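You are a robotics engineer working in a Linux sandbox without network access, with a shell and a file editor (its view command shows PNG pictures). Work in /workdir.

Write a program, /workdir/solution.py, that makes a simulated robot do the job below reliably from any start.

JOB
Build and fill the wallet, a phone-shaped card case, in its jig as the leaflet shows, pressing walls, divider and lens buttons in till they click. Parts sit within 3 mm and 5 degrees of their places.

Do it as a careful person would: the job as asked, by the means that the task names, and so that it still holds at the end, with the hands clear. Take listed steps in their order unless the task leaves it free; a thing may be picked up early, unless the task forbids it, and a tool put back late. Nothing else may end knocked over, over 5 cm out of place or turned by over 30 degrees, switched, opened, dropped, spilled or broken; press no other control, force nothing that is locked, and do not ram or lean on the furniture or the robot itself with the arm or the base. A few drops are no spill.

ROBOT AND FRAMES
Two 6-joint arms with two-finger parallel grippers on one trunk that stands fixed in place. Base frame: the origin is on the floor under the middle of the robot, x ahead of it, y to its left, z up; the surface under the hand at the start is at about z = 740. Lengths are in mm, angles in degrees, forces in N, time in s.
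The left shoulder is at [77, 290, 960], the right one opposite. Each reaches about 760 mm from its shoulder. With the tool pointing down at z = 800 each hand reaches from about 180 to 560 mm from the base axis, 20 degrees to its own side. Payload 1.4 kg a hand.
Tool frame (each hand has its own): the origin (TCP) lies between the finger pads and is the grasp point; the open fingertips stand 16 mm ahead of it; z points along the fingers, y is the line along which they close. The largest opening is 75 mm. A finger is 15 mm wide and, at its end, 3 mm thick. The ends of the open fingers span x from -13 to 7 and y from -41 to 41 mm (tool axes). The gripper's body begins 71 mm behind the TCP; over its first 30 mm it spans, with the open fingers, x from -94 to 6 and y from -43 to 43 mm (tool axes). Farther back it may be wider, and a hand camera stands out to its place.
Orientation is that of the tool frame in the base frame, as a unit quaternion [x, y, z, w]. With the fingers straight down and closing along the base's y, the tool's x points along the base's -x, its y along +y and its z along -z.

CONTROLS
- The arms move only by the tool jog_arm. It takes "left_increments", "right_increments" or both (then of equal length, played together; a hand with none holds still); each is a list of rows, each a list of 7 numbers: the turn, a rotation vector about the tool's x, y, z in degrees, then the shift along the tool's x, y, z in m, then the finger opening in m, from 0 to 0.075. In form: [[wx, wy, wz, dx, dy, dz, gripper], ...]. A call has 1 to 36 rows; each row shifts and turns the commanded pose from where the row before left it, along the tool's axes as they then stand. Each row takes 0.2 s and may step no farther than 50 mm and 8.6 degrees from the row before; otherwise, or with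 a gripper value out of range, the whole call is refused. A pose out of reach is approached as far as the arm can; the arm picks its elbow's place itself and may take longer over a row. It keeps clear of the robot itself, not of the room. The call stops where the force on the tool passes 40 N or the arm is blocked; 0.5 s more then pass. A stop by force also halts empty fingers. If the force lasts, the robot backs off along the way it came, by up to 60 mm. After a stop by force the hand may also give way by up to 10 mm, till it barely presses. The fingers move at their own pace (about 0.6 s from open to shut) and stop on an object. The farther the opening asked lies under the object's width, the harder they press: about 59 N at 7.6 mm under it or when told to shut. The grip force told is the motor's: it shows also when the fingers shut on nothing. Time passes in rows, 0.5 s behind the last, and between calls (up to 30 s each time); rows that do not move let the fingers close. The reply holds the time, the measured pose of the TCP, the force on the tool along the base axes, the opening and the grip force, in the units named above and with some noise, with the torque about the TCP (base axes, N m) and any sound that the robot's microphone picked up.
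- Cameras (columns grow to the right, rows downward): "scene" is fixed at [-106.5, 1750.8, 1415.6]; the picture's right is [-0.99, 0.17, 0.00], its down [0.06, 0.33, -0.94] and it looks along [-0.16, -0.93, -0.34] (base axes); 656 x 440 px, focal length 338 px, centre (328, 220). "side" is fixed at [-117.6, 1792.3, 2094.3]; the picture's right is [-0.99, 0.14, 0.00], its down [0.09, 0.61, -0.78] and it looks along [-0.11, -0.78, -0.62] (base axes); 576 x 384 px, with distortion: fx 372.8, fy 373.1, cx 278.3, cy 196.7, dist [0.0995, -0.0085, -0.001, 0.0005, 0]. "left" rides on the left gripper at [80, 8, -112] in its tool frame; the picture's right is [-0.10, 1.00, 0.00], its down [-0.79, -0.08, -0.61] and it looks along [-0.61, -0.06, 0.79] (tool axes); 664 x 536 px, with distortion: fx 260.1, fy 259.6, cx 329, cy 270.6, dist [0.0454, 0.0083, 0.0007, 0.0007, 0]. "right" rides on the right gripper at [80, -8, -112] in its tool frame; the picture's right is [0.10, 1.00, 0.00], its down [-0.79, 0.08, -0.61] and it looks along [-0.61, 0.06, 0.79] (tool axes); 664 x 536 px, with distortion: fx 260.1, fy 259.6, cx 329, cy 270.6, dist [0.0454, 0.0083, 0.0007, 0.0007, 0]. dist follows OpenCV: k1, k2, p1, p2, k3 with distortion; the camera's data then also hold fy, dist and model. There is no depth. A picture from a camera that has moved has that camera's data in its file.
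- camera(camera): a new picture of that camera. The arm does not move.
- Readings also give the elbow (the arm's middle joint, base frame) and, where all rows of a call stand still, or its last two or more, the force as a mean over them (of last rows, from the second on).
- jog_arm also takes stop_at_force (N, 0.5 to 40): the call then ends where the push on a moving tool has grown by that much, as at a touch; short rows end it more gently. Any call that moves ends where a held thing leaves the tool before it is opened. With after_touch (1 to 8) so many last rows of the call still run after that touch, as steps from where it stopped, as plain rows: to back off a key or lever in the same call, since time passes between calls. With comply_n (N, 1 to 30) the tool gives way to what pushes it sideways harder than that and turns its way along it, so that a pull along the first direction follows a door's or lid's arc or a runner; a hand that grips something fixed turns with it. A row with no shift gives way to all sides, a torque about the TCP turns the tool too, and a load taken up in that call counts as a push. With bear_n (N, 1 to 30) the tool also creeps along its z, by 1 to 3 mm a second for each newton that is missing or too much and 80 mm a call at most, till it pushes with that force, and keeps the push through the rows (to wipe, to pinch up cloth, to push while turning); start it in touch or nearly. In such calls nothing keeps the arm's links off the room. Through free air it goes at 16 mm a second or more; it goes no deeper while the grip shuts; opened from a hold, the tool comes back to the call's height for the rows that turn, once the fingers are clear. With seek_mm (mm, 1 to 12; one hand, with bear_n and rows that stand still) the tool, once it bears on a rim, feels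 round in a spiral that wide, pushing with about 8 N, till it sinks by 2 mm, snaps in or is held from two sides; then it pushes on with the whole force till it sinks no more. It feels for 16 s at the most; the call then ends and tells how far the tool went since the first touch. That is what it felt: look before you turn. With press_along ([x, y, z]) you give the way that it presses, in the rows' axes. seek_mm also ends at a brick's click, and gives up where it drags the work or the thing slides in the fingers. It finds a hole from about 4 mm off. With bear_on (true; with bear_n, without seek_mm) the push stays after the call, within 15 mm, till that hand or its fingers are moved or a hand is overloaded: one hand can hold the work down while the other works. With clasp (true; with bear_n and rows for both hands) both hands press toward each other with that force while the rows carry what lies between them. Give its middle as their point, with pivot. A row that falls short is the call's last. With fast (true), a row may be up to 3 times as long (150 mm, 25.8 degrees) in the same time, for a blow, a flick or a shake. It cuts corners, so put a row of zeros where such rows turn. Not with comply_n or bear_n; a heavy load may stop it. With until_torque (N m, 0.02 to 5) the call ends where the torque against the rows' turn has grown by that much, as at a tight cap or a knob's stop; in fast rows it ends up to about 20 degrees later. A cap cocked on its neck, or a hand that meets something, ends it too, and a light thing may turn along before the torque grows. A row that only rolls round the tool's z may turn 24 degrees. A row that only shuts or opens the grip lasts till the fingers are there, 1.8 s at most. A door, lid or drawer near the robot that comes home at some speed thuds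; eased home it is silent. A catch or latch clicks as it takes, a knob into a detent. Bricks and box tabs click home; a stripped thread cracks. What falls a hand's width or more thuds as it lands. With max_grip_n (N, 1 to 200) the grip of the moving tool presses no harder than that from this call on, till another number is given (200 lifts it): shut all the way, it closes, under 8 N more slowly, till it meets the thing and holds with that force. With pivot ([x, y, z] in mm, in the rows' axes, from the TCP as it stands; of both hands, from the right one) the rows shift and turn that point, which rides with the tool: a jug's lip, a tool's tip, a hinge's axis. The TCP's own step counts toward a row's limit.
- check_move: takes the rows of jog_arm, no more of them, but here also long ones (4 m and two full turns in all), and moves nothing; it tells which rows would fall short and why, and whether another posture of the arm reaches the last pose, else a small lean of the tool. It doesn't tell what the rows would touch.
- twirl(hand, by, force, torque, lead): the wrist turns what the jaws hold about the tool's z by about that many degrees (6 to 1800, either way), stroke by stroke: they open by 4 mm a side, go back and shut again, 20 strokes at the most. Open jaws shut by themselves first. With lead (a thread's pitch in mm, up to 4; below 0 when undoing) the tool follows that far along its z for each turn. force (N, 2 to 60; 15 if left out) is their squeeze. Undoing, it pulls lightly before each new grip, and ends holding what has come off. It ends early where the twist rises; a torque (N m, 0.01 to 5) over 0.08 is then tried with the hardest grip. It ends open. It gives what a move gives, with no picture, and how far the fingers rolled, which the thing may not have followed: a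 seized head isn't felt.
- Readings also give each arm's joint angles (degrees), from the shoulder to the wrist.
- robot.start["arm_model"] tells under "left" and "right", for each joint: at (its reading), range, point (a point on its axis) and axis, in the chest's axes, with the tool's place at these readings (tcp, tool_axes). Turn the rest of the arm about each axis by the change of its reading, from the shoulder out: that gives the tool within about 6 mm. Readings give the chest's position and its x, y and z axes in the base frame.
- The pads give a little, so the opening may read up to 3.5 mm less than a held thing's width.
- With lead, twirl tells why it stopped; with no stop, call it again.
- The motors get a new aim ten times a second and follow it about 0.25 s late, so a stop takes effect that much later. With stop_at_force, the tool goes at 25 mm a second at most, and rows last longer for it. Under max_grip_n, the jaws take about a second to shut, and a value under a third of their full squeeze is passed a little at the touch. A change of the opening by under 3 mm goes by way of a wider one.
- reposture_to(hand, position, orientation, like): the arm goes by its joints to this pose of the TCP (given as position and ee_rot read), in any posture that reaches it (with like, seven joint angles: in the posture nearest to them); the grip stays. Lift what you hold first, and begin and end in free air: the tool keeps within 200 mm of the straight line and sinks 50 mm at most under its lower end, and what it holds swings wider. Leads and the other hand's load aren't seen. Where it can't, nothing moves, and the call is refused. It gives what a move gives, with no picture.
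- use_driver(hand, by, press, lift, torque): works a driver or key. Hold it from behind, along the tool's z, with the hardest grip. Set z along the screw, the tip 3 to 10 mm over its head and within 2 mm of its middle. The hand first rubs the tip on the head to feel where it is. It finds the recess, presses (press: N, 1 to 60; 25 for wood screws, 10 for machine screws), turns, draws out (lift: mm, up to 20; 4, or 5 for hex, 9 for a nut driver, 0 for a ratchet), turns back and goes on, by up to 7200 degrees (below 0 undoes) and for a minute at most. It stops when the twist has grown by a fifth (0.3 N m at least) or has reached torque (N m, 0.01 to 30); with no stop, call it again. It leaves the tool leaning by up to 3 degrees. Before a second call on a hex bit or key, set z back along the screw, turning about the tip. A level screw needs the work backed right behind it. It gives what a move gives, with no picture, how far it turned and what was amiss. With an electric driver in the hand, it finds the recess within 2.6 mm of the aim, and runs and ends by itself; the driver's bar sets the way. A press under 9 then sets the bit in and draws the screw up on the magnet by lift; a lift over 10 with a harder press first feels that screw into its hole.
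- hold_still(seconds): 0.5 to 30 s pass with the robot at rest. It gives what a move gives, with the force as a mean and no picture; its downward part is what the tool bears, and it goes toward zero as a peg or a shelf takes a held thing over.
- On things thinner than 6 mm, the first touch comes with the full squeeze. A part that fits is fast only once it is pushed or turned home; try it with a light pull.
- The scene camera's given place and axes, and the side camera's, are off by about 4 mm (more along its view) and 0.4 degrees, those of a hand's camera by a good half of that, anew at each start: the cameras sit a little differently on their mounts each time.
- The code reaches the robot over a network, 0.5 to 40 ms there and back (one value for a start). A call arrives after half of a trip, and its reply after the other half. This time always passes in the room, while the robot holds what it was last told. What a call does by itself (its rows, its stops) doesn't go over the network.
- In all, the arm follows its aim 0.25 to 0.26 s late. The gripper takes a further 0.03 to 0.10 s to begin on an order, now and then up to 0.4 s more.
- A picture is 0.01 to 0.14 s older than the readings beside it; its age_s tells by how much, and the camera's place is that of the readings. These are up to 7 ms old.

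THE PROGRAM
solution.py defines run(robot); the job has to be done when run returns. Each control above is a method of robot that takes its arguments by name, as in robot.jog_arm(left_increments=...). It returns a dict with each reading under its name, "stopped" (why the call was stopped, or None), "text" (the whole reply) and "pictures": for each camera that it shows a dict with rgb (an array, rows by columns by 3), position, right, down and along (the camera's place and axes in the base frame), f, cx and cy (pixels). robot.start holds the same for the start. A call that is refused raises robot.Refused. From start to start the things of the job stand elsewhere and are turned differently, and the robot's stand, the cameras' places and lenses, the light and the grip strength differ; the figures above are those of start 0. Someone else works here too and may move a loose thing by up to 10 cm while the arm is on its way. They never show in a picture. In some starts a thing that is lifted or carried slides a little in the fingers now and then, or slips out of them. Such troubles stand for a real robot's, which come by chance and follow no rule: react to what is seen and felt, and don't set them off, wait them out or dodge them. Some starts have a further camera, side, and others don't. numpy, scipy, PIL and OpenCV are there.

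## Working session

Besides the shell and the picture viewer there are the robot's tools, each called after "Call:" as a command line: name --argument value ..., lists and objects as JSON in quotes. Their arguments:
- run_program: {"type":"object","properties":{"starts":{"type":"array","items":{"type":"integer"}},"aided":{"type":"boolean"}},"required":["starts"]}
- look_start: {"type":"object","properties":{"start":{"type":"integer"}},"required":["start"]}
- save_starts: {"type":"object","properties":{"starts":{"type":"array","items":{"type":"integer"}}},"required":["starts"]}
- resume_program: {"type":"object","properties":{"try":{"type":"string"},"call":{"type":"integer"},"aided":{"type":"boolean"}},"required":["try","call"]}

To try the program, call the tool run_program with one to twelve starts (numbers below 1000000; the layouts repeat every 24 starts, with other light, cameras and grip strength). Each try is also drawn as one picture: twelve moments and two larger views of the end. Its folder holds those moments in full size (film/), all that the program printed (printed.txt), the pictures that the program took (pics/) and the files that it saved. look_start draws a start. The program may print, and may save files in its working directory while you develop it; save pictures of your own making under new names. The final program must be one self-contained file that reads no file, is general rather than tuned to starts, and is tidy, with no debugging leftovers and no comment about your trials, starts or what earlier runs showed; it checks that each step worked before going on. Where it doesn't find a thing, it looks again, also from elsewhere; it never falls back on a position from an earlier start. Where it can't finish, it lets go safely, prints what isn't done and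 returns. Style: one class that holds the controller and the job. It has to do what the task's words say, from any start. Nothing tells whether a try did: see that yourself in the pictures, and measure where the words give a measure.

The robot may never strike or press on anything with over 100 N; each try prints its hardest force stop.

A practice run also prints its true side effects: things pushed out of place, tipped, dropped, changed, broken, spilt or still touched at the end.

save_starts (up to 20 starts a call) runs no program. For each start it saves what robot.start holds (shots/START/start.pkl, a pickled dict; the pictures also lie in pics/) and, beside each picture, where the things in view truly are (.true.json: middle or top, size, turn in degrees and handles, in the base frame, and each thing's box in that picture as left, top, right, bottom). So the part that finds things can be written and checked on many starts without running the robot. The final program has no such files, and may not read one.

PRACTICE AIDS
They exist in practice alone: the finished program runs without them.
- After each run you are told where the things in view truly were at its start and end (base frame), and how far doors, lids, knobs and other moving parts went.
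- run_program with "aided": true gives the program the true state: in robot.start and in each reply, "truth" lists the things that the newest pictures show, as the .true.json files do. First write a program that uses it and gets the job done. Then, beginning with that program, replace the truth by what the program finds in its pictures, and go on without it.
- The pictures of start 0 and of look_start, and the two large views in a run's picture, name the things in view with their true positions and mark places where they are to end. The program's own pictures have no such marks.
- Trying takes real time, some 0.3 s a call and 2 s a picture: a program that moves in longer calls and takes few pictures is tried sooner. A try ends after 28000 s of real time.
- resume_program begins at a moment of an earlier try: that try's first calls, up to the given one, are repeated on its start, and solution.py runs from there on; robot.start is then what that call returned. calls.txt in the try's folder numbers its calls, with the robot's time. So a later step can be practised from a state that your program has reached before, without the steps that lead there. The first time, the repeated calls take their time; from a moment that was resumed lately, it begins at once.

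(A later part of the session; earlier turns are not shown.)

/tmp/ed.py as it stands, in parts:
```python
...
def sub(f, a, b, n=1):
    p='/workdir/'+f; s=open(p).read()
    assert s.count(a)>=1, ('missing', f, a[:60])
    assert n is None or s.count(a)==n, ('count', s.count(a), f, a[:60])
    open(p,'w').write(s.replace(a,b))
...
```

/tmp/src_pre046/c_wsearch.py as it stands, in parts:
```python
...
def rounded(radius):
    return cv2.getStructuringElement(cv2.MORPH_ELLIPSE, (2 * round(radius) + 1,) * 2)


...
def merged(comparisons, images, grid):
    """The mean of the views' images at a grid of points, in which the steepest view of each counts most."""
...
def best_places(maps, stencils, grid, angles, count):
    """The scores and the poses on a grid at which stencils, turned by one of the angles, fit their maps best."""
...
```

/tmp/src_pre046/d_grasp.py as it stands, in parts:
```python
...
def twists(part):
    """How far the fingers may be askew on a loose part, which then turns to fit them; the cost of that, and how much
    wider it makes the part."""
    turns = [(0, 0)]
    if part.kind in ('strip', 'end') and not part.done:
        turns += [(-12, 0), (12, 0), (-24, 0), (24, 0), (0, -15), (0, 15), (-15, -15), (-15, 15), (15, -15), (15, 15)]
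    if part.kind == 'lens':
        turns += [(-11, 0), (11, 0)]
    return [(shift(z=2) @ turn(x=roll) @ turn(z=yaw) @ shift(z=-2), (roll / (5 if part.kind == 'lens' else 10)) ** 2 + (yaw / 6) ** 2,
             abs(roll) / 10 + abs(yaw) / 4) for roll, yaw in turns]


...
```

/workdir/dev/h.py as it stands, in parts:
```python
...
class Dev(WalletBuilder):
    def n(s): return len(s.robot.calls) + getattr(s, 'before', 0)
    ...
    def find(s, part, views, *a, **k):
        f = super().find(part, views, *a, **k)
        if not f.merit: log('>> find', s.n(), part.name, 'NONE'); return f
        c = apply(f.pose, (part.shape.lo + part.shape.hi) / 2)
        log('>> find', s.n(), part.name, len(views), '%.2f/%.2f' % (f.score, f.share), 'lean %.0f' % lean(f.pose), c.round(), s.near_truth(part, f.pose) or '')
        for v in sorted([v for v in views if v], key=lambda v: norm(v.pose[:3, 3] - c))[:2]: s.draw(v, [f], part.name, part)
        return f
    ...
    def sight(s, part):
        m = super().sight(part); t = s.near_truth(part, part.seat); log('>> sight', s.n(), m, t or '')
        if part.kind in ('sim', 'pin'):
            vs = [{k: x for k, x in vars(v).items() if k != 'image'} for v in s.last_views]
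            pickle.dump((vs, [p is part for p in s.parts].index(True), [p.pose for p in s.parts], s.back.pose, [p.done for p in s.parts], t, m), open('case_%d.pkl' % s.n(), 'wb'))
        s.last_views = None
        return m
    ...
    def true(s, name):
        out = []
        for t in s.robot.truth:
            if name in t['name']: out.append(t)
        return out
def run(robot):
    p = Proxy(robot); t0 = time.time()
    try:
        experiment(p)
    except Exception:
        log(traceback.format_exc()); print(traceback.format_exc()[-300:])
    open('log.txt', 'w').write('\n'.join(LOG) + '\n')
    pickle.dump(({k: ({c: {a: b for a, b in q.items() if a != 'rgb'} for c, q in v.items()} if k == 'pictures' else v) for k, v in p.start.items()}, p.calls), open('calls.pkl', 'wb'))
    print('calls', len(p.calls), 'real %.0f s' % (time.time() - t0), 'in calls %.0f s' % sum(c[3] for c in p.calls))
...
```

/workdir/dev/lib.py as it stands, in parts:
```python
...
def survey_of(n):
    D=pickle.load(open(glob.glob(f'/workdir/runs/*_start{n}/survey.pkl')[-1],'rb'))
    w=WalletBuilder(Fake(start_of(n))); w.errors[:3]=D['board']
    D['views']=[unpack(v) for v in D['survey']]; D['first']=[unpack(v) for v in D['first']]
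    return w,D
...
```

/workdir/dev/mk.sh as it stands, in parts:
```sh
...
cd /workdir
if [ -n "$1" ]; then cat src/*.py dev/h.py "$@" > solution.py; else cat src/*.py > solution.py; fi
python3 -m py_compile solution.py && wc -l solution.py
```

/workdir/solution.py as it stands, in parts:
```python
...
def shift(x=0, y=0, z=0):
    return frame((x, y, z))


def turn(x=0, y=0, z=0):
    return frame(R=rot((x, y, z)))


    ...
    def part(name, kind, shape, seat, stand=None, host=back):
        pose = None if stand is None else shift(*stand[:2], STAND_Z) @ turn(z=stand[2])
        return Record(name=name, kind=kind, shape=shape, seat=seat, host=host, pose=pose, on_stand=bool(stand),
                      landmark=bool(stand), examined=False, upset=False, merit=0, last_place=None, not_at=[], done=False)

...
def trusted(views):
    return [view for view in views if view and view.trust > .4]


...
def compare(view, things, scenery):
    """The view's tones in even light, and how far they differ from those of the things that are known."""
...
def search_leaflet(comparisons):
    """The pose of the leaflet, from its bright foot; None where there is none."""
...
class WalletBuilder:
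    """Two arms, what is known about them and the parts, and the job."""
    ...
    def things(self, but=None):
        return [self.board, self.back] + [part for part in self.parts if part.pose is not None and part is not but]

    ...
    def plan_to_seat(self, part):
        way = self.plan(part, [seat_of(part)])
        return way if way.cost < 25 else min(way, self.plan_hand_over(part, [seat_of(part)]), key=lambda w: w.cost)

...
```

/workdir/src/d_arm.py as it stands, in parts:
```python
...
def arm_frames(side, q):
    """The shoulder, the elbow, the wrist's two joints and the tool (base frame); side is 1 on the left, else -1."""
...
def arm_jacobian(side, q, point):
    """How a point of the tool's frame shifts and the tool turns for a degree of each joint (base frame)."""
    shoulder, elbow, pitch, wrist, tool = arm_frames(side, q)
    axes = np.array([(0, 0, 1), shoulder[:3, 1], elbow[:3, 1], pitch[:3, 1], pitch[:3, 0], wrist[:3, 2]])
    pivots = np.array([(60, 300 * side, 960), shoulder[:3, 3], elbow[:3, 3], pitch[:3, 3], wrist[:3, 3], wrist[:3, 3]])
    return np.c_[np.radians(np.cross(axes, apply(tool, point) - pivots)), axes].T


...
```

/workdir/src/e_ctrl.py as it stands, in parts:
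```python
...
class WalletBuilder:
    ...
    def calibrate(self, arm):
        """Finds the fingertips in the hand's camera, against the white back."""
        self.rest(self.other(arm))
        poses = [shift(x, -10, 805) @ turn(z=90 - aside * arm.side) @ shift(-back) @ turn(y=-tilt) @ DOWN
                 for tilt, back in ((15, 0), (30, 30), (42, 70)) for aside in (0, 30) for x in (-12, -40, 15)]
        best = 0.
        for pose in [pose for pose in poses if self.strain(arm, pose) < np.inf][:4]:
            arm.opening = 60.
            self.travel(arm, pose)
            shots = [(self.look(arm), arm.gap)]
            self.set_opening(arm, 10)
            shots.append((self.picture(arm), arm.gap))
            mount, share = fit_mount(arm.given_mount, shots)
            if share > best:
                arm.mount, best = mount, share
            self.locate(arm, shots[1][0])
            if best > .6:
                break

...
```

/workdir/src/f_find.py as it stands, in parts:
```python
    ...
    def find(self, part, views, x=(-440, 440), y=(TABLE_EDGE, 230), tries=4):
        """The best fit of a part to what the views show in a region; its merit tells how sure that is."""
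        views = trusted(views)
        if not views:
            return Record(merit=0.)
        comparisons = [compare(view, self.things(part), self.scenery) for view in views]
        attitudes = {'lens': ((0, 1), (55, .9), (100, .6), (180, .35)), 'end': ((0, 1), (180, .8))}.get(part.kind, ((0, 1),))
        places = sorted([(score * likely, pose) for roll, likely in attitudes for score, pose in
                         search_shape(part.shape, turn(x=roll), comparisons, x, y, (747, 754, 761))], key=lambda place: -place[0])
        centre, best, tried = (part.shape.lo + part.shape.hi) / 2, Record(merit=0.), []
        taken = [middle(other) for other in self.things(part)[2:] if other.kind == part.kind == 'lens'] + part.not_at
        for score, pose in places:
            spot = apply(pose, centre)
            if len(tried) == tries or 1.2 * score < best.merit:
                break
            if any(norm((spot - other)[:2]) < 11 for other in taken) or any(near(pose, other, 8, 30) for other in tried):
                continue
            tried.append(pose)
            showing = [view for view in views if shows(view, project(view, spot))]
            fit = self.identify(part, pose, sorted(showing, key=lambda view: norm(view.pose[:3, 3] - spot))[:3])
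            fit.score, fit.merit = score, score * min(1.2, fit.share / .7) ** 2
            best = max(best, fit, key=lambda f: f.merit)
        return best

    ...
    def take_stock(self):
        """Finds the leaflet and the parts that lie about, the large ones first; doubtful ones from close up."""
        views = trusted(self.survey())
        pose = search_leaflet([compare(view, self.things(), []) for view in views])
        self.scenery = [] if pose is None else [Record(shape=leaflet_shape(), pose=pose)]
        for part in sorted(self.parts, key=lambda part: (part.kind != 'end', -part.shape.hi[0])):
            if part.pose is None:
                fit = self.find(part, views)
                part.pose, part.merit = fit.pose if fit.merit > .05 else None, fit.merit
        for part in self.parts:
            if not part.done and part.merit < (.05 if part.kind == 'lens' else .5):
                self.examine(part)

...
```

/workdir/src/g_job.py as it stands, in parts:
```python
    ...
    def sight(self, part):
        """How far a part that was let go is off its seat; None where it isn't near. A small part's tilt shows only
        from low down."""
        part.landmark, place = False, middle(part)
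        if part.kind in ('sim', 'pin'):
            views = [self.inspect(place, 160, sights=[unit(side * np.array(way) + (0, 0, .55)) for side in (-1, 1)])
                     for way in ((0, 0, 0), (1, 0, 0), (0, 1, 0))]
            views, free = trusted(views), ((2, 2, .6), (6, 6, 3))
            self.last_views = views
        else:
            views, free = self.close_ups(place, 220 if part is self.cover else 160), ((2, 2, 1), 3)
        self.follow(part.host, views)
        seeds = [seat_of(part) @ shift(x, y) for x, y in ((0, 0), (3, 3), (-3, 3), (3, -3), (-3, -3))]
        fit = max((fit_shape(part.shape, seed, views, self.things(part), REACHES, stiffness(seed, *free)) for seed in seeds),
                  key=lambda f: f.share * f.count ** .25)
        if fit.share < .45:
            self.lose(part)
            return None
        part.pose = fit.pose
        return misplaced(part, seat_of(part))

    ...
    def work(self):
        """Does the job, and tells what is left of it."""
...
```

```bash
cd /workdir; python3 - <<'EOF'
exec(open('/workdir/dev/ed.py').read())
sub('src/e_ctrl.py',"((15, 0), (30, 30), (42, 70))","((15, 0), (30, 42), (42, 105))")
EOF
cat src/c_vision.py src/c_wsearch.py
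```

```text
# ---------------------------------------------------------------- pictures

REACHES = (5, 3.5, 2.5, 1.8, 1.3, 1.2)    # how many pixels an edge is sought from its place, round by round


def make_view(picture):
    """A picture with its lens; read is where the joints put the camera, pose where it truly is."""
    rgb = picture['rgb']
    axes = np.array([picture['right'], picture['down'], picture['along']]).T
    read = frame(picture['position'], Rotation.from_matrix(axes).as_matrix())
    lens = np.array([[picture['f'], 0, picture['cx']], [0, picture.get('fy', picture['f']), picture['cy']], [0, 0, 1]])
    return Record(rgb=rgb, image=cv2.GaussianBlur(rgb.astype(np.float32), (0, 0), .6), lens=lens,
                  dist=np.array(picture.get('dist', np.zeros(5)), float), size=np.array(rgb.shape[1::-1]),
                  hidden=np.zeros(rgb.shape[:2], np.uint8), read=read, pose=read, trust=0.)


def trusted(views):
    return [view for view in views if view and view.trust > .4]


def project(view, points, pose=None):
    q = apply(inv(view.pose if pose is None else pose), points)
    z = np.maximum(q[..., 2], 1e-3)
    x, y = np.clip(q[..., 0] / z, -2, 2), np.clip(q[..., 1] / z, -2, 2)
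    k1, k2, p1, p2, k3 = view.dist
    r = x * x + y * y
    gain = np.maximum(1 + r * (k1 + r * (k2 + r * k3)), .7)
    x, y = x * gain + 2 * p1 * x * y + p2 * (r + 2 * x * x), y * gain + p1 * (r + 2 * y * y) + 2 * p2 * x * y
    return np.stack([x * view.lens[0, 0] + view.lens[0, 2], y * view.lens[1, 1] + view.lens[1, 2]], -1)


def rays_at(view, pixels):
    q = cv2.undistortPoints(np.asarray(pixels, float).reshape(-1, 1, 2), view.lens, view.dist).reshape(-1, 2)
    return unit(np.c_[q, np.ones(len(q))] @ view.pose[:3, :3].T)


def on_plane(view, pixels, z):
    rays, origin = rays_at(view, pixels), view.pose[:3, 3]
    return origin + rays * ((z - origin[2]) / np.minimum(rays[:, 2], -1e-3))[:, None]


def sample(image, pixels):
    """The image at a two-dimensional array of pixels."""
    return cv2.remap(image, pixels.astype(np.float32), None, cv2.INTER_CUBIC, borderMode=cv2.BORDER_REPLICATE)


def hide_hand(view, camera, gap, own):
    """Marks what a hand covers; camera is the view's pose in that hand's frame."""
    hulls = [(np.array(hull) + (0, gap / 2, 0)) * (1, side, 1) for side, hull in itertools.product((-1, 1), FINGER)]
    if own:
        view.hidden[int(project(view, np.array((6., 0, -56)), camera)[1]):] = 1
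    else:
        hulls += [BODY_POINTS[:48], BODY_POINTS[48:]]
    for hull in hulls:
        hull = hull[apply(inv(camera), hull)[:, 2] > 15]
        if len(hull) > 2:
            outline = cv2.convexHull(project(view, hull, camera).round().astype(np.int32))
            cv2.fillConvexPoly(view.hidden, outline, 1)
            cv2.polylines(view.hidden, [outline], True, 1, 4 if own else 7)


def shows(view, pixels):
    q = np.clip(pixels.round().astype(int), 0, view.size - 1)
    return ((pixels > 4) & (pixels < view.size - 5)).all(-1) & (view.hidden[q[..., 1], q[..., 0]] == 0)


def trace(origin, rays, things):
    """For each ray: how far it gets, the colour that it should show, and the index of the thing that it meets."""
    depth, colour, who = np.full(len(rays), 1e6), np.tile(np.array(TABLE, float), (len(rays), 1)), np.full(len(rays), -1)
    for i, thing in enumerate(things):
        hit, colours, normals = cast(thing.shape, apply(inv(thing.pose), origin), rays @ thing.pose[:3, :3], depth)
        light = .55 + .45 * np.clip(normals[hit] @ thing.pose[2, :3], -.3, 1)
        colour[hit], who[hit] = colours[hit] * light[:, None], i
    return depth, colour, who


def edge_normals(view, points, along, pixels):
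    return unit(project(view, points + .2 * along) - pixels)[:, ::-1] * (1, -1)


def visible_edges(view, thing, others):
    """The thing's edge points that the view should show (own frame), and the colour step across each."""
    points = apply(thing.pose, thing.shape.points)
    pixels = project(view, points)
    k = np.flatnonzero(shows(view, pixels))
    step = np.zeros((0, 3))
    if len(k):
        across = .35 * edge_normals(view, points[k], thing.shape.along[k] @ thing.pose[:3, :3].T, pixels[k])
        rays = rays_at(view, np.vstack([pixels[k] + across, pixels[k] - across]))
        depth, colour, who = trace(view.pose[:3, 3], rays, [thing] + [t for t in others if t is not thing])
        far, step = norm(points[k] - view.pose[:3, 3]), colour[:len(k)] - colour[len(k):]
        good = (depth.reshape(2, -1).min(0) > far * .995 - 1.2) & (who.reshape(2, -1) == 0).any(0)
        good &= norm(step) > 12
        k, step = k[good], step[good]
    return Record(points=thing.shape.points[k], along=thing.shape.along[k], step=step)


def match_edges(view, points, along, step, reach):
    """Looks across each edge point for its colour step. Gives the miss in pixels, the step's strength,
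    and the pixels that the point moves across its edge for each mm along x, y and z."""
    pixels = project(view, points)
    across = edge_normals(view, points, along, pixels)
    at = np.arange(-np.ceil(reach) - 1.5, np.ceil(reach) + 1.6, .5)
    line, aside = pixels[:, None] + at[:, None] * across[:, None], .8 * (across[:, ::-1] * (1, -1))[:, None]
    profile = sum(sample(view.image, line + i * aside) for i in (-1, 0, 1)) / 3
    profile = np.einsum('nkc,nc->nk', profile, unit(step))
    slope = profile[:, 2:] - profile[:, :-2]
    before, here, after, at = slope[:, :-2], slope[:, 1:-1], slope[:, 2:], at[2:-2]
    merit = np.minimum(here, .25 * norm(step)[:, None] + .2 * here) * np.exp(-.5 * (at / reach) ** 2)
    merit *= (here >= before) & (here >= after) & (here > 0)
    best = np.arange(len(points)), merit.argmax(1)
    found = merit[best] > 0
    miss = at[best[1]] + .25 * (before - after)[best] / np.minimum((before - 2 * here + after)[best], -1e-6)
    moves = np.stack([((project(view, points + .05 * e) - pixels) * across).sum(1) / .05 for e in np.eye(3)], 1)
    return miss * found, here[best] * found, moves


def stiffness(pose, mm, degrees):
    """The weight of a belief that a pose holds to so many mm and degrees, along and about its own axes."""
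    axes = np.kron(np.eye(2), pose[:3, :3])
    return axes @ np.diag(np.r_[np.broadcast_to(mm, 3), np.broadcast_to(degrees, 3)] ** -2.) @ axes.T


def solve_edges(levers, miss, strength, moves, reach, belief, wish):
    """The nudge that best closes the misses, drawn toward wish by belief; and how well each point then fits."""
    J = np.c_[moves, np.radians(np.cross(levers, moves))]
    d, clear = np.zeros(6), np.clip(strength / 12, 0, 1) ** 2
    for r in (1.8 * reach, 1.2 * reach, .85 * reach):
        w = clear * np.clip(1 - ((miss - J @ d) / r) ** 2, 0, 1) ** 2
        weight = J.T @ (J * w[:, None]) + belief
        d = np.linalg.solve(weight, J.T @ (w * miss) + belief @ wish)
    return d, np.clip(strength / 8, 0, 1) * np.exp(-.5 * ((miss - J @ d) / .6) ** 2), weight


def locate_camera(view, pose, guess, marks, things, reaches, belief):
    """Moves the camera from pose till the marks' edges fit. The result's trust tells how many of them do."""
    view = Record(**{**vars(view), 'pose': pose, 'trust': 0., 'weight': belief})
    for i, reach in enumerate(reaches):
        if i in (0, len(reaches) - 2):
            seen = [(t.pose, visible_edges(view, t, things)) for t in marks]
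            points = np.vstack([apply(T, e.points) for T, e in seen])
            along = np.vstack([e.along @ T[:3, :3].T for T, e in seen])
            step = np.vstack([e.step for _, e in seen])
        if len(points) < 30:
            return view
        miss, strength, moves = match_edges(view, points, along, step, reach)
        d, fits, view.weight = solve_edges(points - view.pose[:3, 3], miss, strength, -moves, reach,
                                           belief, offset(guess, view.pose))
        view.pose = nudge(view.pose, d)
    view.trust = np.average(fits, weights=np.minimum(norm(step), 100))
    return view


def fit_shape(shape, pose, views, others, reaches, belief, load=()):
    """Moves a shape from pose, with the things that it bears, till the edges fit the views. The result's share tells
    how many of them do."""
    thing, borne = Record(shape=shape, pose=pose, share=0., count=0), []
    for view, part in itertools.product(views, load):
        edges, T = visible_edges(view, part, [thing, *others]), inv(pose) @ part.pose
        borne.append((view, Record(points=apply(T, edges.points), along=edges.along @ T[:3, :3].T, step=edges.step)))
    for i, reach in enumerate(reaches):
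        if i % 3 == 0 or i == len(reaches) - 1:
            seen = [(v, visible_edges(v, thing, others)) for v in views] + borne
            seen = [(v, e) for v, e in seen if len(e.points)]
        if not seen:
            thing.share = 0.
            return thing
        R = thing.pose[:3, :3]
        found = [match_edges(v, apply(thing.pose, e.points), e.along @ R.T, e.step, reach) for v, e in seen]
        levers = np.vstack([e.points for _, e in seen]) @ R.T
        d, fits, _ = solve_edges(levers, *map(np.concatenate, zip(*found)), reach, belief, offset(pose, thing.pose))
        thing.pose = nudge(thing.pose, d)
    thing.share = np.average(fits, weights=np.minimum(norm(np.vstack([e.step for _, e in seen])), 100))
    thing.count = fits.sum()
    return thing


def search_camera(view, start, guess, spread, marks, things):
    """Locates the camera about a guess with this spread, beginning at start and, where the spread is wide, round it."""
    values, axes = np.linalg.eigh(spread)
    steps, view = (axes * np.sqrt(values)).T, Record(**{**vars(view), 'pose': guess})
    probes = on_plane(view, view.size * [(.25, .15), (.75, .15), (.25, .45), (.75, .45)], BOARD_Z)
    probes = guess[:3, 3] + unit(probes - guess[:3, 3]) * np.minimum(norm(probes - guess[:3, 3]), 500)[:, None]
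    swing = np.array([(project(view, probes, nudge(guess, d)) - project(view, probes)).ravel() for d in steps]) / 2
    mix, pixels, _ = np.linalg.svd(swing, full_matrices=False)
    first = np.clip(2.5 * norm(pixels), 2.5, 18)
    reaches = (*np.geomspace(first, 1.2, int(2 + 2.4 * np.log(first))), 1.2)
    beginnings = [np.zeros(6)]
    for size, step in zip(pixels[:3], mix.T @ steps):
        beginnings += [i * step for i in (-1.2, 1.2) if size > 4]
    best = None
    for d in beginnings:
        found = locate_camera(view, nudge(start, d), guess, marks, things, reaches, inv(spread))
        best = found if best is None or found.trust > best.trust else best
        if best.trust > .65:
            break
    return best


# ---------------------------------------------------------------- searching

def level_grid(x, y, pitch, z):
    xs, ys = np.meshgrid(np.arange(*x, pitch), np.arange(*y, pitch))
    return np.dstack([xs, ys, np.full(xs.shape, float(z))])


def from_above(grid, things):
    """The colours of the things at a level grid of points, and where there is none."""
    above = np.array((0, 0, 1e5))
    _, colours, who = trace(above, unit(grid.reshape(-1, 3) - above), things)
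    return colours.reshape(grid.shape), who.reshape(grid.shape[:2]) < 0


def overhead(view, image, grid):
    """An image of the view at a grid of points, and how steeply each is seen (0: not at all)."""
    pixels, rays = project(view, grid), unit(grid - view.pose[:3, 3])
    return sample(image, pixels), np.maximum(-rays[..., 2], 0) * shows(view, pixels) * (rays @ view.pose[:3, 2] > .45)


def tones(rgb):
    """Colours as brightness and hue, on a scale where a change of light only adds to the first."""
    logs = np.log(np.maximum(rgb, 0) + 10)
    mean = logs.mean(-1, keepdims=True)
    return np.concatenate([mean, 2 * (logs - mean)], -1).astype(np.float32)


def blur(image, pixels):
    return cv2.GaussianBlur(image, (0, 0), pixels)


def rounded(radius):
    return cv2.getStructuringElement(cv2.MORPH_ELLIPSE, (2 * round(radius) + 1,) * 2)


def peaks(score, count, apart):
    """The cells of the highest values in a map that lie so many cells apart."""
    score, found = score.copy(), []
    for _ in range(count):
        _, top, _, (i, j) = cv2.minMaxLoc(score)
        found.append((top, j, i))
        cv2.circle(score, (i, j), apart, -9, -1)
    return found


def search_board(view, things, pitch=5.):
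    """The shifts and turns on the table that lay a plan of the things best on the view."""
    def detail(colours, shown):
        shown = shown.astype(np.float32)
        t = tones(colours) * shown[..., None]
        return blur((t - blur(t, 10) / (blur(shown, 10)[..., None] + 1e-3)) * shown[..., None], 1.5)

    plan, _ = from_above(level_grid((-340, 340), (-155, 155), pitch, BOARD_Z), things)
    plan, found = detail(plan, np.ones(plan.shape[:2])), []
    grid = level_grid((-700, 700), (-520, 520), pitch, BOARD_Z)
    for angle in range(-180, 180, 4):
        colours, steep = overhead(view, view.image, apply(turn(z=angle), grid))
        seen = detail(colours, steep > .3)
        energy = cv2.matchTemplate(seen ** 2, np.ones_like(plan), cv2.TM_CCORR)
        score = cv2.matchTemplate(seen, plan, cv2.TM_CCORR) / np.sqrt(energy + .2 * (plan ** 2).sum())
        found += [(top, turn(z=angle) @ shift(*grid[j, i, :2] + (340, 155))) for top, j, i in peaks(score, 2, 8)]
    return [pose for _, pose in sorted(found, key=lambda f: -f[0])[:6]]


def compare(view, things, scenery):
    """The view's tones in even light, and how far they differ from those of the things that are known."""
    pixels = level_grid((.5, view.size[0]), (.5, view.size[1]), 2, 0)[..., :2]
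    rays = rays_at(view, pixels)
    _, colours, who = trace(view.pose[:3, 3], rays, scenery + things)
    foreign = (who >= 0) & (who < len(scenery)) | (on_plane(view, pixels, TABLE_Z)[:, 1] < TABLE_EDGE)
    foreign = foreign.reshape(pixels.shape[:2]).astype(np.uint8)
    expected, foreign = (cv2.resize(image, view.size, interpolation=cv2.INTER_NEAREST)
                         for image in (colours.reshape(*pixels.shape[:2], 3), cv2.dilate(foreign, rounded(3))))
    board = (expected == GREY).all(-1) & (view.hidden == 0)
    gain = np.median(view.image[board], 0) / GREY if board.sum() > 500 else 1
    seen, expected = tones(view.image / gain), tones(np.minimum(expected, 252 / gain))
    shade = np.clip((seen - expected)[..., 0] * (view.hidden == 0), -.3, .3)
    seen[..., 0] -= (cv2.medianBlur((128 + 400 * shade).astype(np.uint8), 61) - 128.) / 400
    lo, hi = cv2.erode(expected, rounded(2)), cv2.dilate(expected, rounded(2))
    darker = cv2.morphologyEx(seen[..., 0], cv2.MORPH_BLACKHAT, rounded(6)) * cv2.erode(np.uint8((hi - lo)[..., 0] < .05), rounded(1))
    return Record(view=view, tones=seen, expected=expected, known=(foreign == 0) & (cv2.dilate(view.hidden, rounded(3)) == 0),
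                  new=np.clip((norm(seen - np.clip(seen, lo, hi)) - .07) / .2, 0, 1), shadow=np.clip((darker - .04) / .08, 0, 1))


def unlike(seen, colour):
    """From 0 to 1: how far tones are from a colour, which may be lit somewhat less or much more, or be paled by a sheen."""
    wanted = tones(np.array(colour))
    light, hue = seen[..., 0] - wanted[0], wanted[1:]
    light = np.minimum(light + .1, 0) + .3 * np.maximum(light - .1, 0)
    vivid = np.clip(seen[..., 1:] @ hue / (hue @ hue + 1e-6), .5, 1.3)
    return np.clip((np.hypot(light, norm(seen[..., 1:] - vivid[..., None] * hue)) - .1) / .3, 0, 1)


def evidence(seen, colour):
    """For each pixel, from -1 to 1: does it show this colour rather than what is known to be there? White on
    white shows by the shadow round it."""
    wrong, shadow = unlike(seen.tones, colour), 0
    if min(colour) > 180:
        shadow = cv2.dilate(seen.shadow, rounded(4)) * (1 - unlike(seen.expected, colour))
    return seen.new * (1 - .7 * wrong) + (1 - seen.new) * (.6 * shadow - wrong)


def merged(comparisons, images, grid):
    """The mean of the views' images at a grid of points, in which the steepest view of each counts most."""
    total, weight = 0, 1e-5
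    for seen, image in zip(comparisons, images):
        values, steep = overhead(seen.view, np.dstack([image, seen.known]).astype(np.float32), grid)
        steep = steep ** 12 * (values[..., 1] > .5)
        total, weight = total + values[..., 0] * steep, weight + steep
    return ((total - 1e-5) / weight).astype(np.float32)


def best_places(maps, stencils, grid, angles, count):
    """The scores and the poses on a grid at which stencils, turned by one of the angles, fit their maps best."""
    best, turned, n = np.full(grid.shape[:2], -9, np.float32), np.zeros(grid.shape[:2]), len(stencils[0])
    for angle in angles:
        M = cv2.getRotationMatrix2D((n // 2, n // 2), -angle, 1)
        score = sum(cv2.filter2D(image, -1, cv2.warpAffine(stencil, M, (n, n)), borderType=cv2.BORDER_CONSTANT)
                    for image, stencil in zip(maps, stencils))
        turned[score > best], best = angle, np.maximum(best, score)
    return [(top, shift(*grid[j, i]) @ turn(z=turned[j, i])) for top, j, i in peaks(best, count, 6)]


def search_shape(shape, attitude, comparisons, x, y, heights, pitch=1.5):
    """The scores and the poses at which a shape that lies in this attitude best explains what is new in the views."""
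    lying = Record(shape=shape, pose=attitude @ shift(*-(shape.lo + shape.hi) / 2))
    size = norm(shape.hi - shape.lo) / 2
    reach = pitch * np.ceil((size + 12) / pitch)
    colours, empty = from_above(level_grid((-reach, reach + .1), (-reach, reach + .1), pitch / 3, 0), [lying])
    n, wanted, stencils = round(2 * reach / pitch) + 1, [], []
    for colour in np.unique([layer.colour for layer in shape.layers], axis=0):
        mask = ~empty & (norm(unit(colours) - unit(colour)) < 1e-3) & (norm(colours) > .8 * norm(colour))
        if mask.sum() > .1 * (~empty).sum() and norm(tones(colour) - tones(np.array(DARK))) > .2:
            wanted.append(colour)
            stencils.append(cv2.resize(mask.astype(np.float32), (n, n), interpolation=cv2.INTER_AREA))
    if not stencils:
        return []
    area, inside = np.sum(stencils), cv2.resize((~empty).astype(np.uint8), (n, n), interpolation=cv2.INTER_NEAREST)
    ring = cv2.dilate(inside, rounded(12 / pitch)) - cv2.dilate(inside, rounded(4 / pitch))
    stencils = [stencil / area for stencil in stencils] + [-.5 * ring.astype(np.float32) / max(area, ring.sum() / 5)]
    images, found = [[evidence(seen, colour) for seen in comparisons] for colour in wanted], []
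    others = [seen.new * np.max([1 - unlike(seen.tones, colour) for colour in wanted], 0) for seen in comparisons]
    for z in heights:
        grid = level_grid(x, y, pitch, z)
        maps = [merged(comparisons, some, grid) for some in images]
        found += best_places(maps + [merged(comparisons, others, grid).clip(0, 1)], stencils, grid, np.arange(0, 360, min(200 / size, 30)), 5)
    return sorted([(score, pose @ lying.pose) for score, pose in found], key=lambda f: -f[0])


def search_leaflet(comparisons):
    """The pose of the leaflet, from its bright foot; None where there is none."""
    grid = level_grid((-450, 450), (100, 420), 3., TABLE_Z)
    bright = merged(comparisons, [seen.tones[..., 0] > np.log(115) for seen in comparisons], grid).clip(0, 1)
    stencil = np.zeros((141, 141), np.float32)
    stencil[71:76], stencil[65:70] = 1 / 705, -2 / 705
    score, pose = best_places([bright], [stencil], grid, np.arange(-40, 41), 1)[0]
    return pose @ turn(x=60) if score > .25 else None
```

```bash
cd /workdir; d=$(ls -d runs/045_start117* | head -1); ls $d | grep -v -E 'pkl$' | head -20; ls $d/pics | sed -n '1,8p;200,204p'; ls $d/pics | wc -l; sed -n '1,3p;500,503p' $d/calls.txt | cut -c1-200; f=$(ls $d/pics/*.json | sed -n 50p); head -c 700 $f; echo; cat dev/verify.py; df -h /workdir | tail -1
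```

```text
calls.txt
film
film.png
fits
live.txt
log.txt
pics
printed.txt
solution.py
000_left.json
000_left.png
000_right.json
000_right.png
000_scene.json
000_scene.png
000_side.json
000_side.png
1208_right.png
1210_right.json
1210_right.png
1215_right.json
1215_right.png
944
1 0.8 s reposture_to
2 3.3 s jog_arm
3 4.1 s reposture_to
500 817.7 s camera
501 821.5 s jog_arm
502 821.5 s camera
503 834.2 s jog_arm
{"position": [497.8, -182.4, 892.1], "right": [-0.9942, -0.0952, -0.0499], "down": [-0.1034, 0.7185, 0.6878], "along": [-0.0296, 0.6889, -0.7242], "f": 260.1, "cx": 329.0, "cy": 270.6, "fy": 259.6, "dist": [0.0454, 0.0083, 0.0007, 0.0007, 0], "model": "radial", "age_s": 0.043}
import sys
exec(open('/workdir/dev/lib.py').read())
rows=[]
for run in sys.argv[1:]:
    fs=sorted(glob.glob(f'/workdir/runs/{run}/case_*.pkl'),key=lambda f:int(f.split('_')[-1][:-4]))
    vs=pickle.load(open(fs[-2],'rb'))[0]; row=[]
    for d in vs[:3]:
        v=revive(d); c=project(v,np.array((50,0,755.))); e=project(v,np.array([(80,38,755.),(80,-38,755),(25,38,755),(25,-38,755)])); w=int(np.abs(e-c).max())+6
        row.append(Image.fromarray(v.rgb).crop((int(c[0]-w),int(c[1]-.75*w),int(c[0]+w),int(c[1]+.75*w))).resize((400,300),Image.LANCZOS))
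    rows.append(row)
im=Image.new('RGB',(1200,300*len(rows)))
for j,row in enumerate(rows):
    for i,r in enumerate(row): im.paste(r,(400*i,300*j))
im.save('/tmp/a.png')
/dev/vda        252G   12G   71G  14% /
```

```bash
cd /workdir; python3 - <<'EOF'
exec(open('/workdir/dev/ed.py').read())
sub('src/g_job.py',"            self.last_views = views\n","")
sub('src/f_find.py',"pose = search_leaflet([compare(view, self.things(), []) for view in views])","pose = search_leaflet([compare(view, self.things(), []) for view in views]) if views else None")
s=open('/workdir/src/g_job.py').read().rstrip('\n')+'''


def run(robot):
    WalletBuilder(robot).work()
'''
open('/workdir/src/g_job.py','w').write(s)
sub('src/a_geom.py',"    return out\n\n","    return out\n")
sub('dev/h.py',"        if part.kind in ('sim', 'pin'):\n            vs","        if part.kind in ('sim', 'pin') and getattr(s, 'last_views', None):\n            vs")
EOF
dev/mk.sh; python3 - <<'EOF'
import ast,re,collections
s=open('/workdir/solution.py').read(); t=ast.parse(s)
names=collections.Counter(re.findall(r'[A-Za-z_]\w*',s))
defs=[n.name for n in ast.walk(t) if isinstance(n,(ast.FunctionDef,ast.ClassDef))]
tops=[x.id for n in t.body if isinstance(n,ast.Assign) for tg in n.targets for x in ast.walk(tg) if isinstance(x,ast.Name)]
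print('unused',[d for d in defs+tops if names[d]<2])
print('classes',[n.name for n in ast.walk(t) if isinstance(n,ast.ClassDef)])
print('long',[(i+1,len(l)) for i,l in enumerate(s.split('\n')) if len(l)>132])
print('triple blank',[i for i,l in enumerate(s.split('\n')) if s.split('\n')[i:i+3]==['']*3])
# unused locals / args
for f in ast.walk(t):
    if isinstance(f,ast.FunctionDef):
        st={n.id for n in ast.walk(f) if isinstance(n,ast.Name) and isinstance(n.ctx,ast.Store)}|{a.arg for a in f.args.args}
        ld={n.id for n in ast.walk(f) if isinstance(n,ast.Name) and isinstance(n.ctx,ast.Load)}
        u=st-ld-{'_','self'}
        if u: print(f.name,u)
attrs=collections.Counter(n.attr for n in ast.walk(t) if isinstance(n,ast.Attribute) and isinstance(n.ctx,ast.Load))
print('attrs never read',{n.attr for n in ast.walk(t) if isinstance(n,ast.Attribute) and isinstance(n.ctx,ast.Store) and not attrs[n.attr]})
print(re.findall(r'.*(?:print|open\(|truth|pickle).*',s))
EOF
python3 -m pyflakes solution.py 2>&1 | head
```

```text
2122 solution.py
unused ['__init__']
classes ['WalletBuilder']
long [(574, 134), (640, 142), (868, 134)]
triple blank []
arm_spine {'wrist'}
best_taking {'grasp'}
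attrs never read {'score'}
["            print('A move was refused:', refusal)", "        print('Not done: ' + ', '.join(missing) if missing else 'The wallet is built and filled.')"]
python3.13: No module named pyflakes
```

```bash
cd /workdir; sed -n '574p;640p;868p' solution.py; python3 - <<'EOF'
exec(open('/workdir/dev/ed.py').read())
sub('src/d_arm.py','''    shoulder, elbow, pitch, wrist, tool = arm_frames(side, q)
    return np.vstack([np.linspace(shoulder''','''    shoulder, elbow, pitch, _, tool = arm_frames(side, q)
    return np.vstack([np.linspace(shoulder''')
sub('src/f_find.py',"fit.score, fit.merit = score, score * min(1.2, fit.share / .7) ** 2","fit.merit = score * min(1.2, fit.share / .7) ** 2")
sub('dev/h.py',"(f.score, f.share)","(f.merit, f.share)")
sub('src/c_wsearch.py','''    darker = cv2.morphologyEx(seen[..., 0], cv2.MORPH_BLACKHAT, rounded(6)) * cv2.erode(np.uint8((hi - lo)[..., 0] < .05), rounded(1))
''','''    plain = cv2.erode(np.uint8((hi - lo)[..., 0] < .05), rounded(1))
    darker = cv2.morphologyEx(seen[..., 0], cv2.MORPH_BLACKHAT, rounded(6)) * plain
''')
sub('src/c_wsearch.py','''        maps = [merged(comparisons, some, grid) for some in images]
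        found += best_places(maps + [merged(comparisons, others, grid).clip(0, 1)], stencils, grid, np.arange(0, 360, min(200 / size, 30)), 5)
''','''        maps = [merged(comparisons, some, grid) for some in images] + [merged(comparisons, others, grid).clip(0, 1)]
        found += best_places(maps, stencils, grid, np.arange(0, 360, min(200 / size, 30)), 5)
''')
sub('src/d_grasp.py','''    return [(shift(z=2) @ turn(x=roll) @ turn(z=yaw) @ shift(z=-2), (roll / (5 if part.kind == 'lens' else 10)) ** 2 + (yaw / 6) ** 2,
             abs(roll) / 10 + abs(yaw) / 4) for roll, yaw in turns]''','''    return [(shift(z=2) @ turn(x=roll) @ turn(z=yaw) @ shift(z=-2),
             (roll / (5 if part.kind == 'lens' else 10)) ** 2 + (yaw / 6) ** 2, abs(roll) / 10 + abs(yaw) / 4)
            for roll, yaw in turns]''')
EOF
dev/mk.sh; cp solution.py /tmp/sol_046.py; cp -r src /tmp/src_046
cat > /tmp/t.py <<'EOF'
exec(open('/workdir/dev/lib.py').read())
# offline smoke test of the edited code paths: survey search, planning
w,D=survey_of(0)
views=trusted(D['views'])
w.overview=views
w.examine=lambda p: print('examine',p.name,round(p.merit,2))
t=time.time(); w.take_stock(); print(time.time()-t,[(p.name,round(float(p.merit),2)) for p in w.parts if not p.on_stand])
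print(w.plan_to_seat(w.parts[0]).cost, w.plan_to_seat(w.parts[-1]).cost)
EOF
python3 /tmp/t.py; free -m | head -2
```

```text
    darker = cv2.morphologyEx(seen[..., 0], cv2.MORPH_BLACKHAT, rounded(6)) * cv2.erode(np.uint8((hi - lo)[..., 0] < .05), rounded(1))
        found += best_places(maps + [merged(comparisons, others, grid).clip(0, 1)], stencils, grid, np.arange(0, 360, min(200 / size, 30)), 5)
    return [(shift(z=2) @ turn(x=roll) @ turn(z=yaw) @ shift(z=-2), (roll / (5 if part.kind == 'lens' else 10)) ** 2 + (yaw / 6) ** 2,
2124 solution.py
examine insert 0
examine red sim 0
examine green sim 0
examine eject pin 0
examine yellow card 0
examine purple card 0
examine cover 0
57.665005683898926 [('divider', 1.21), ('far long wall', 0.86), ('near long wall', 0.93), ('grey end wall', 1.29), ('white end wall', 1.17), ('far lens', 0.71), ('near lens', 0.62)]
28.0973925418974 5.536499142180177
               total        used        free      shared  buff/cache   available
Mem:            3984         375        3323          13         547        3609
```

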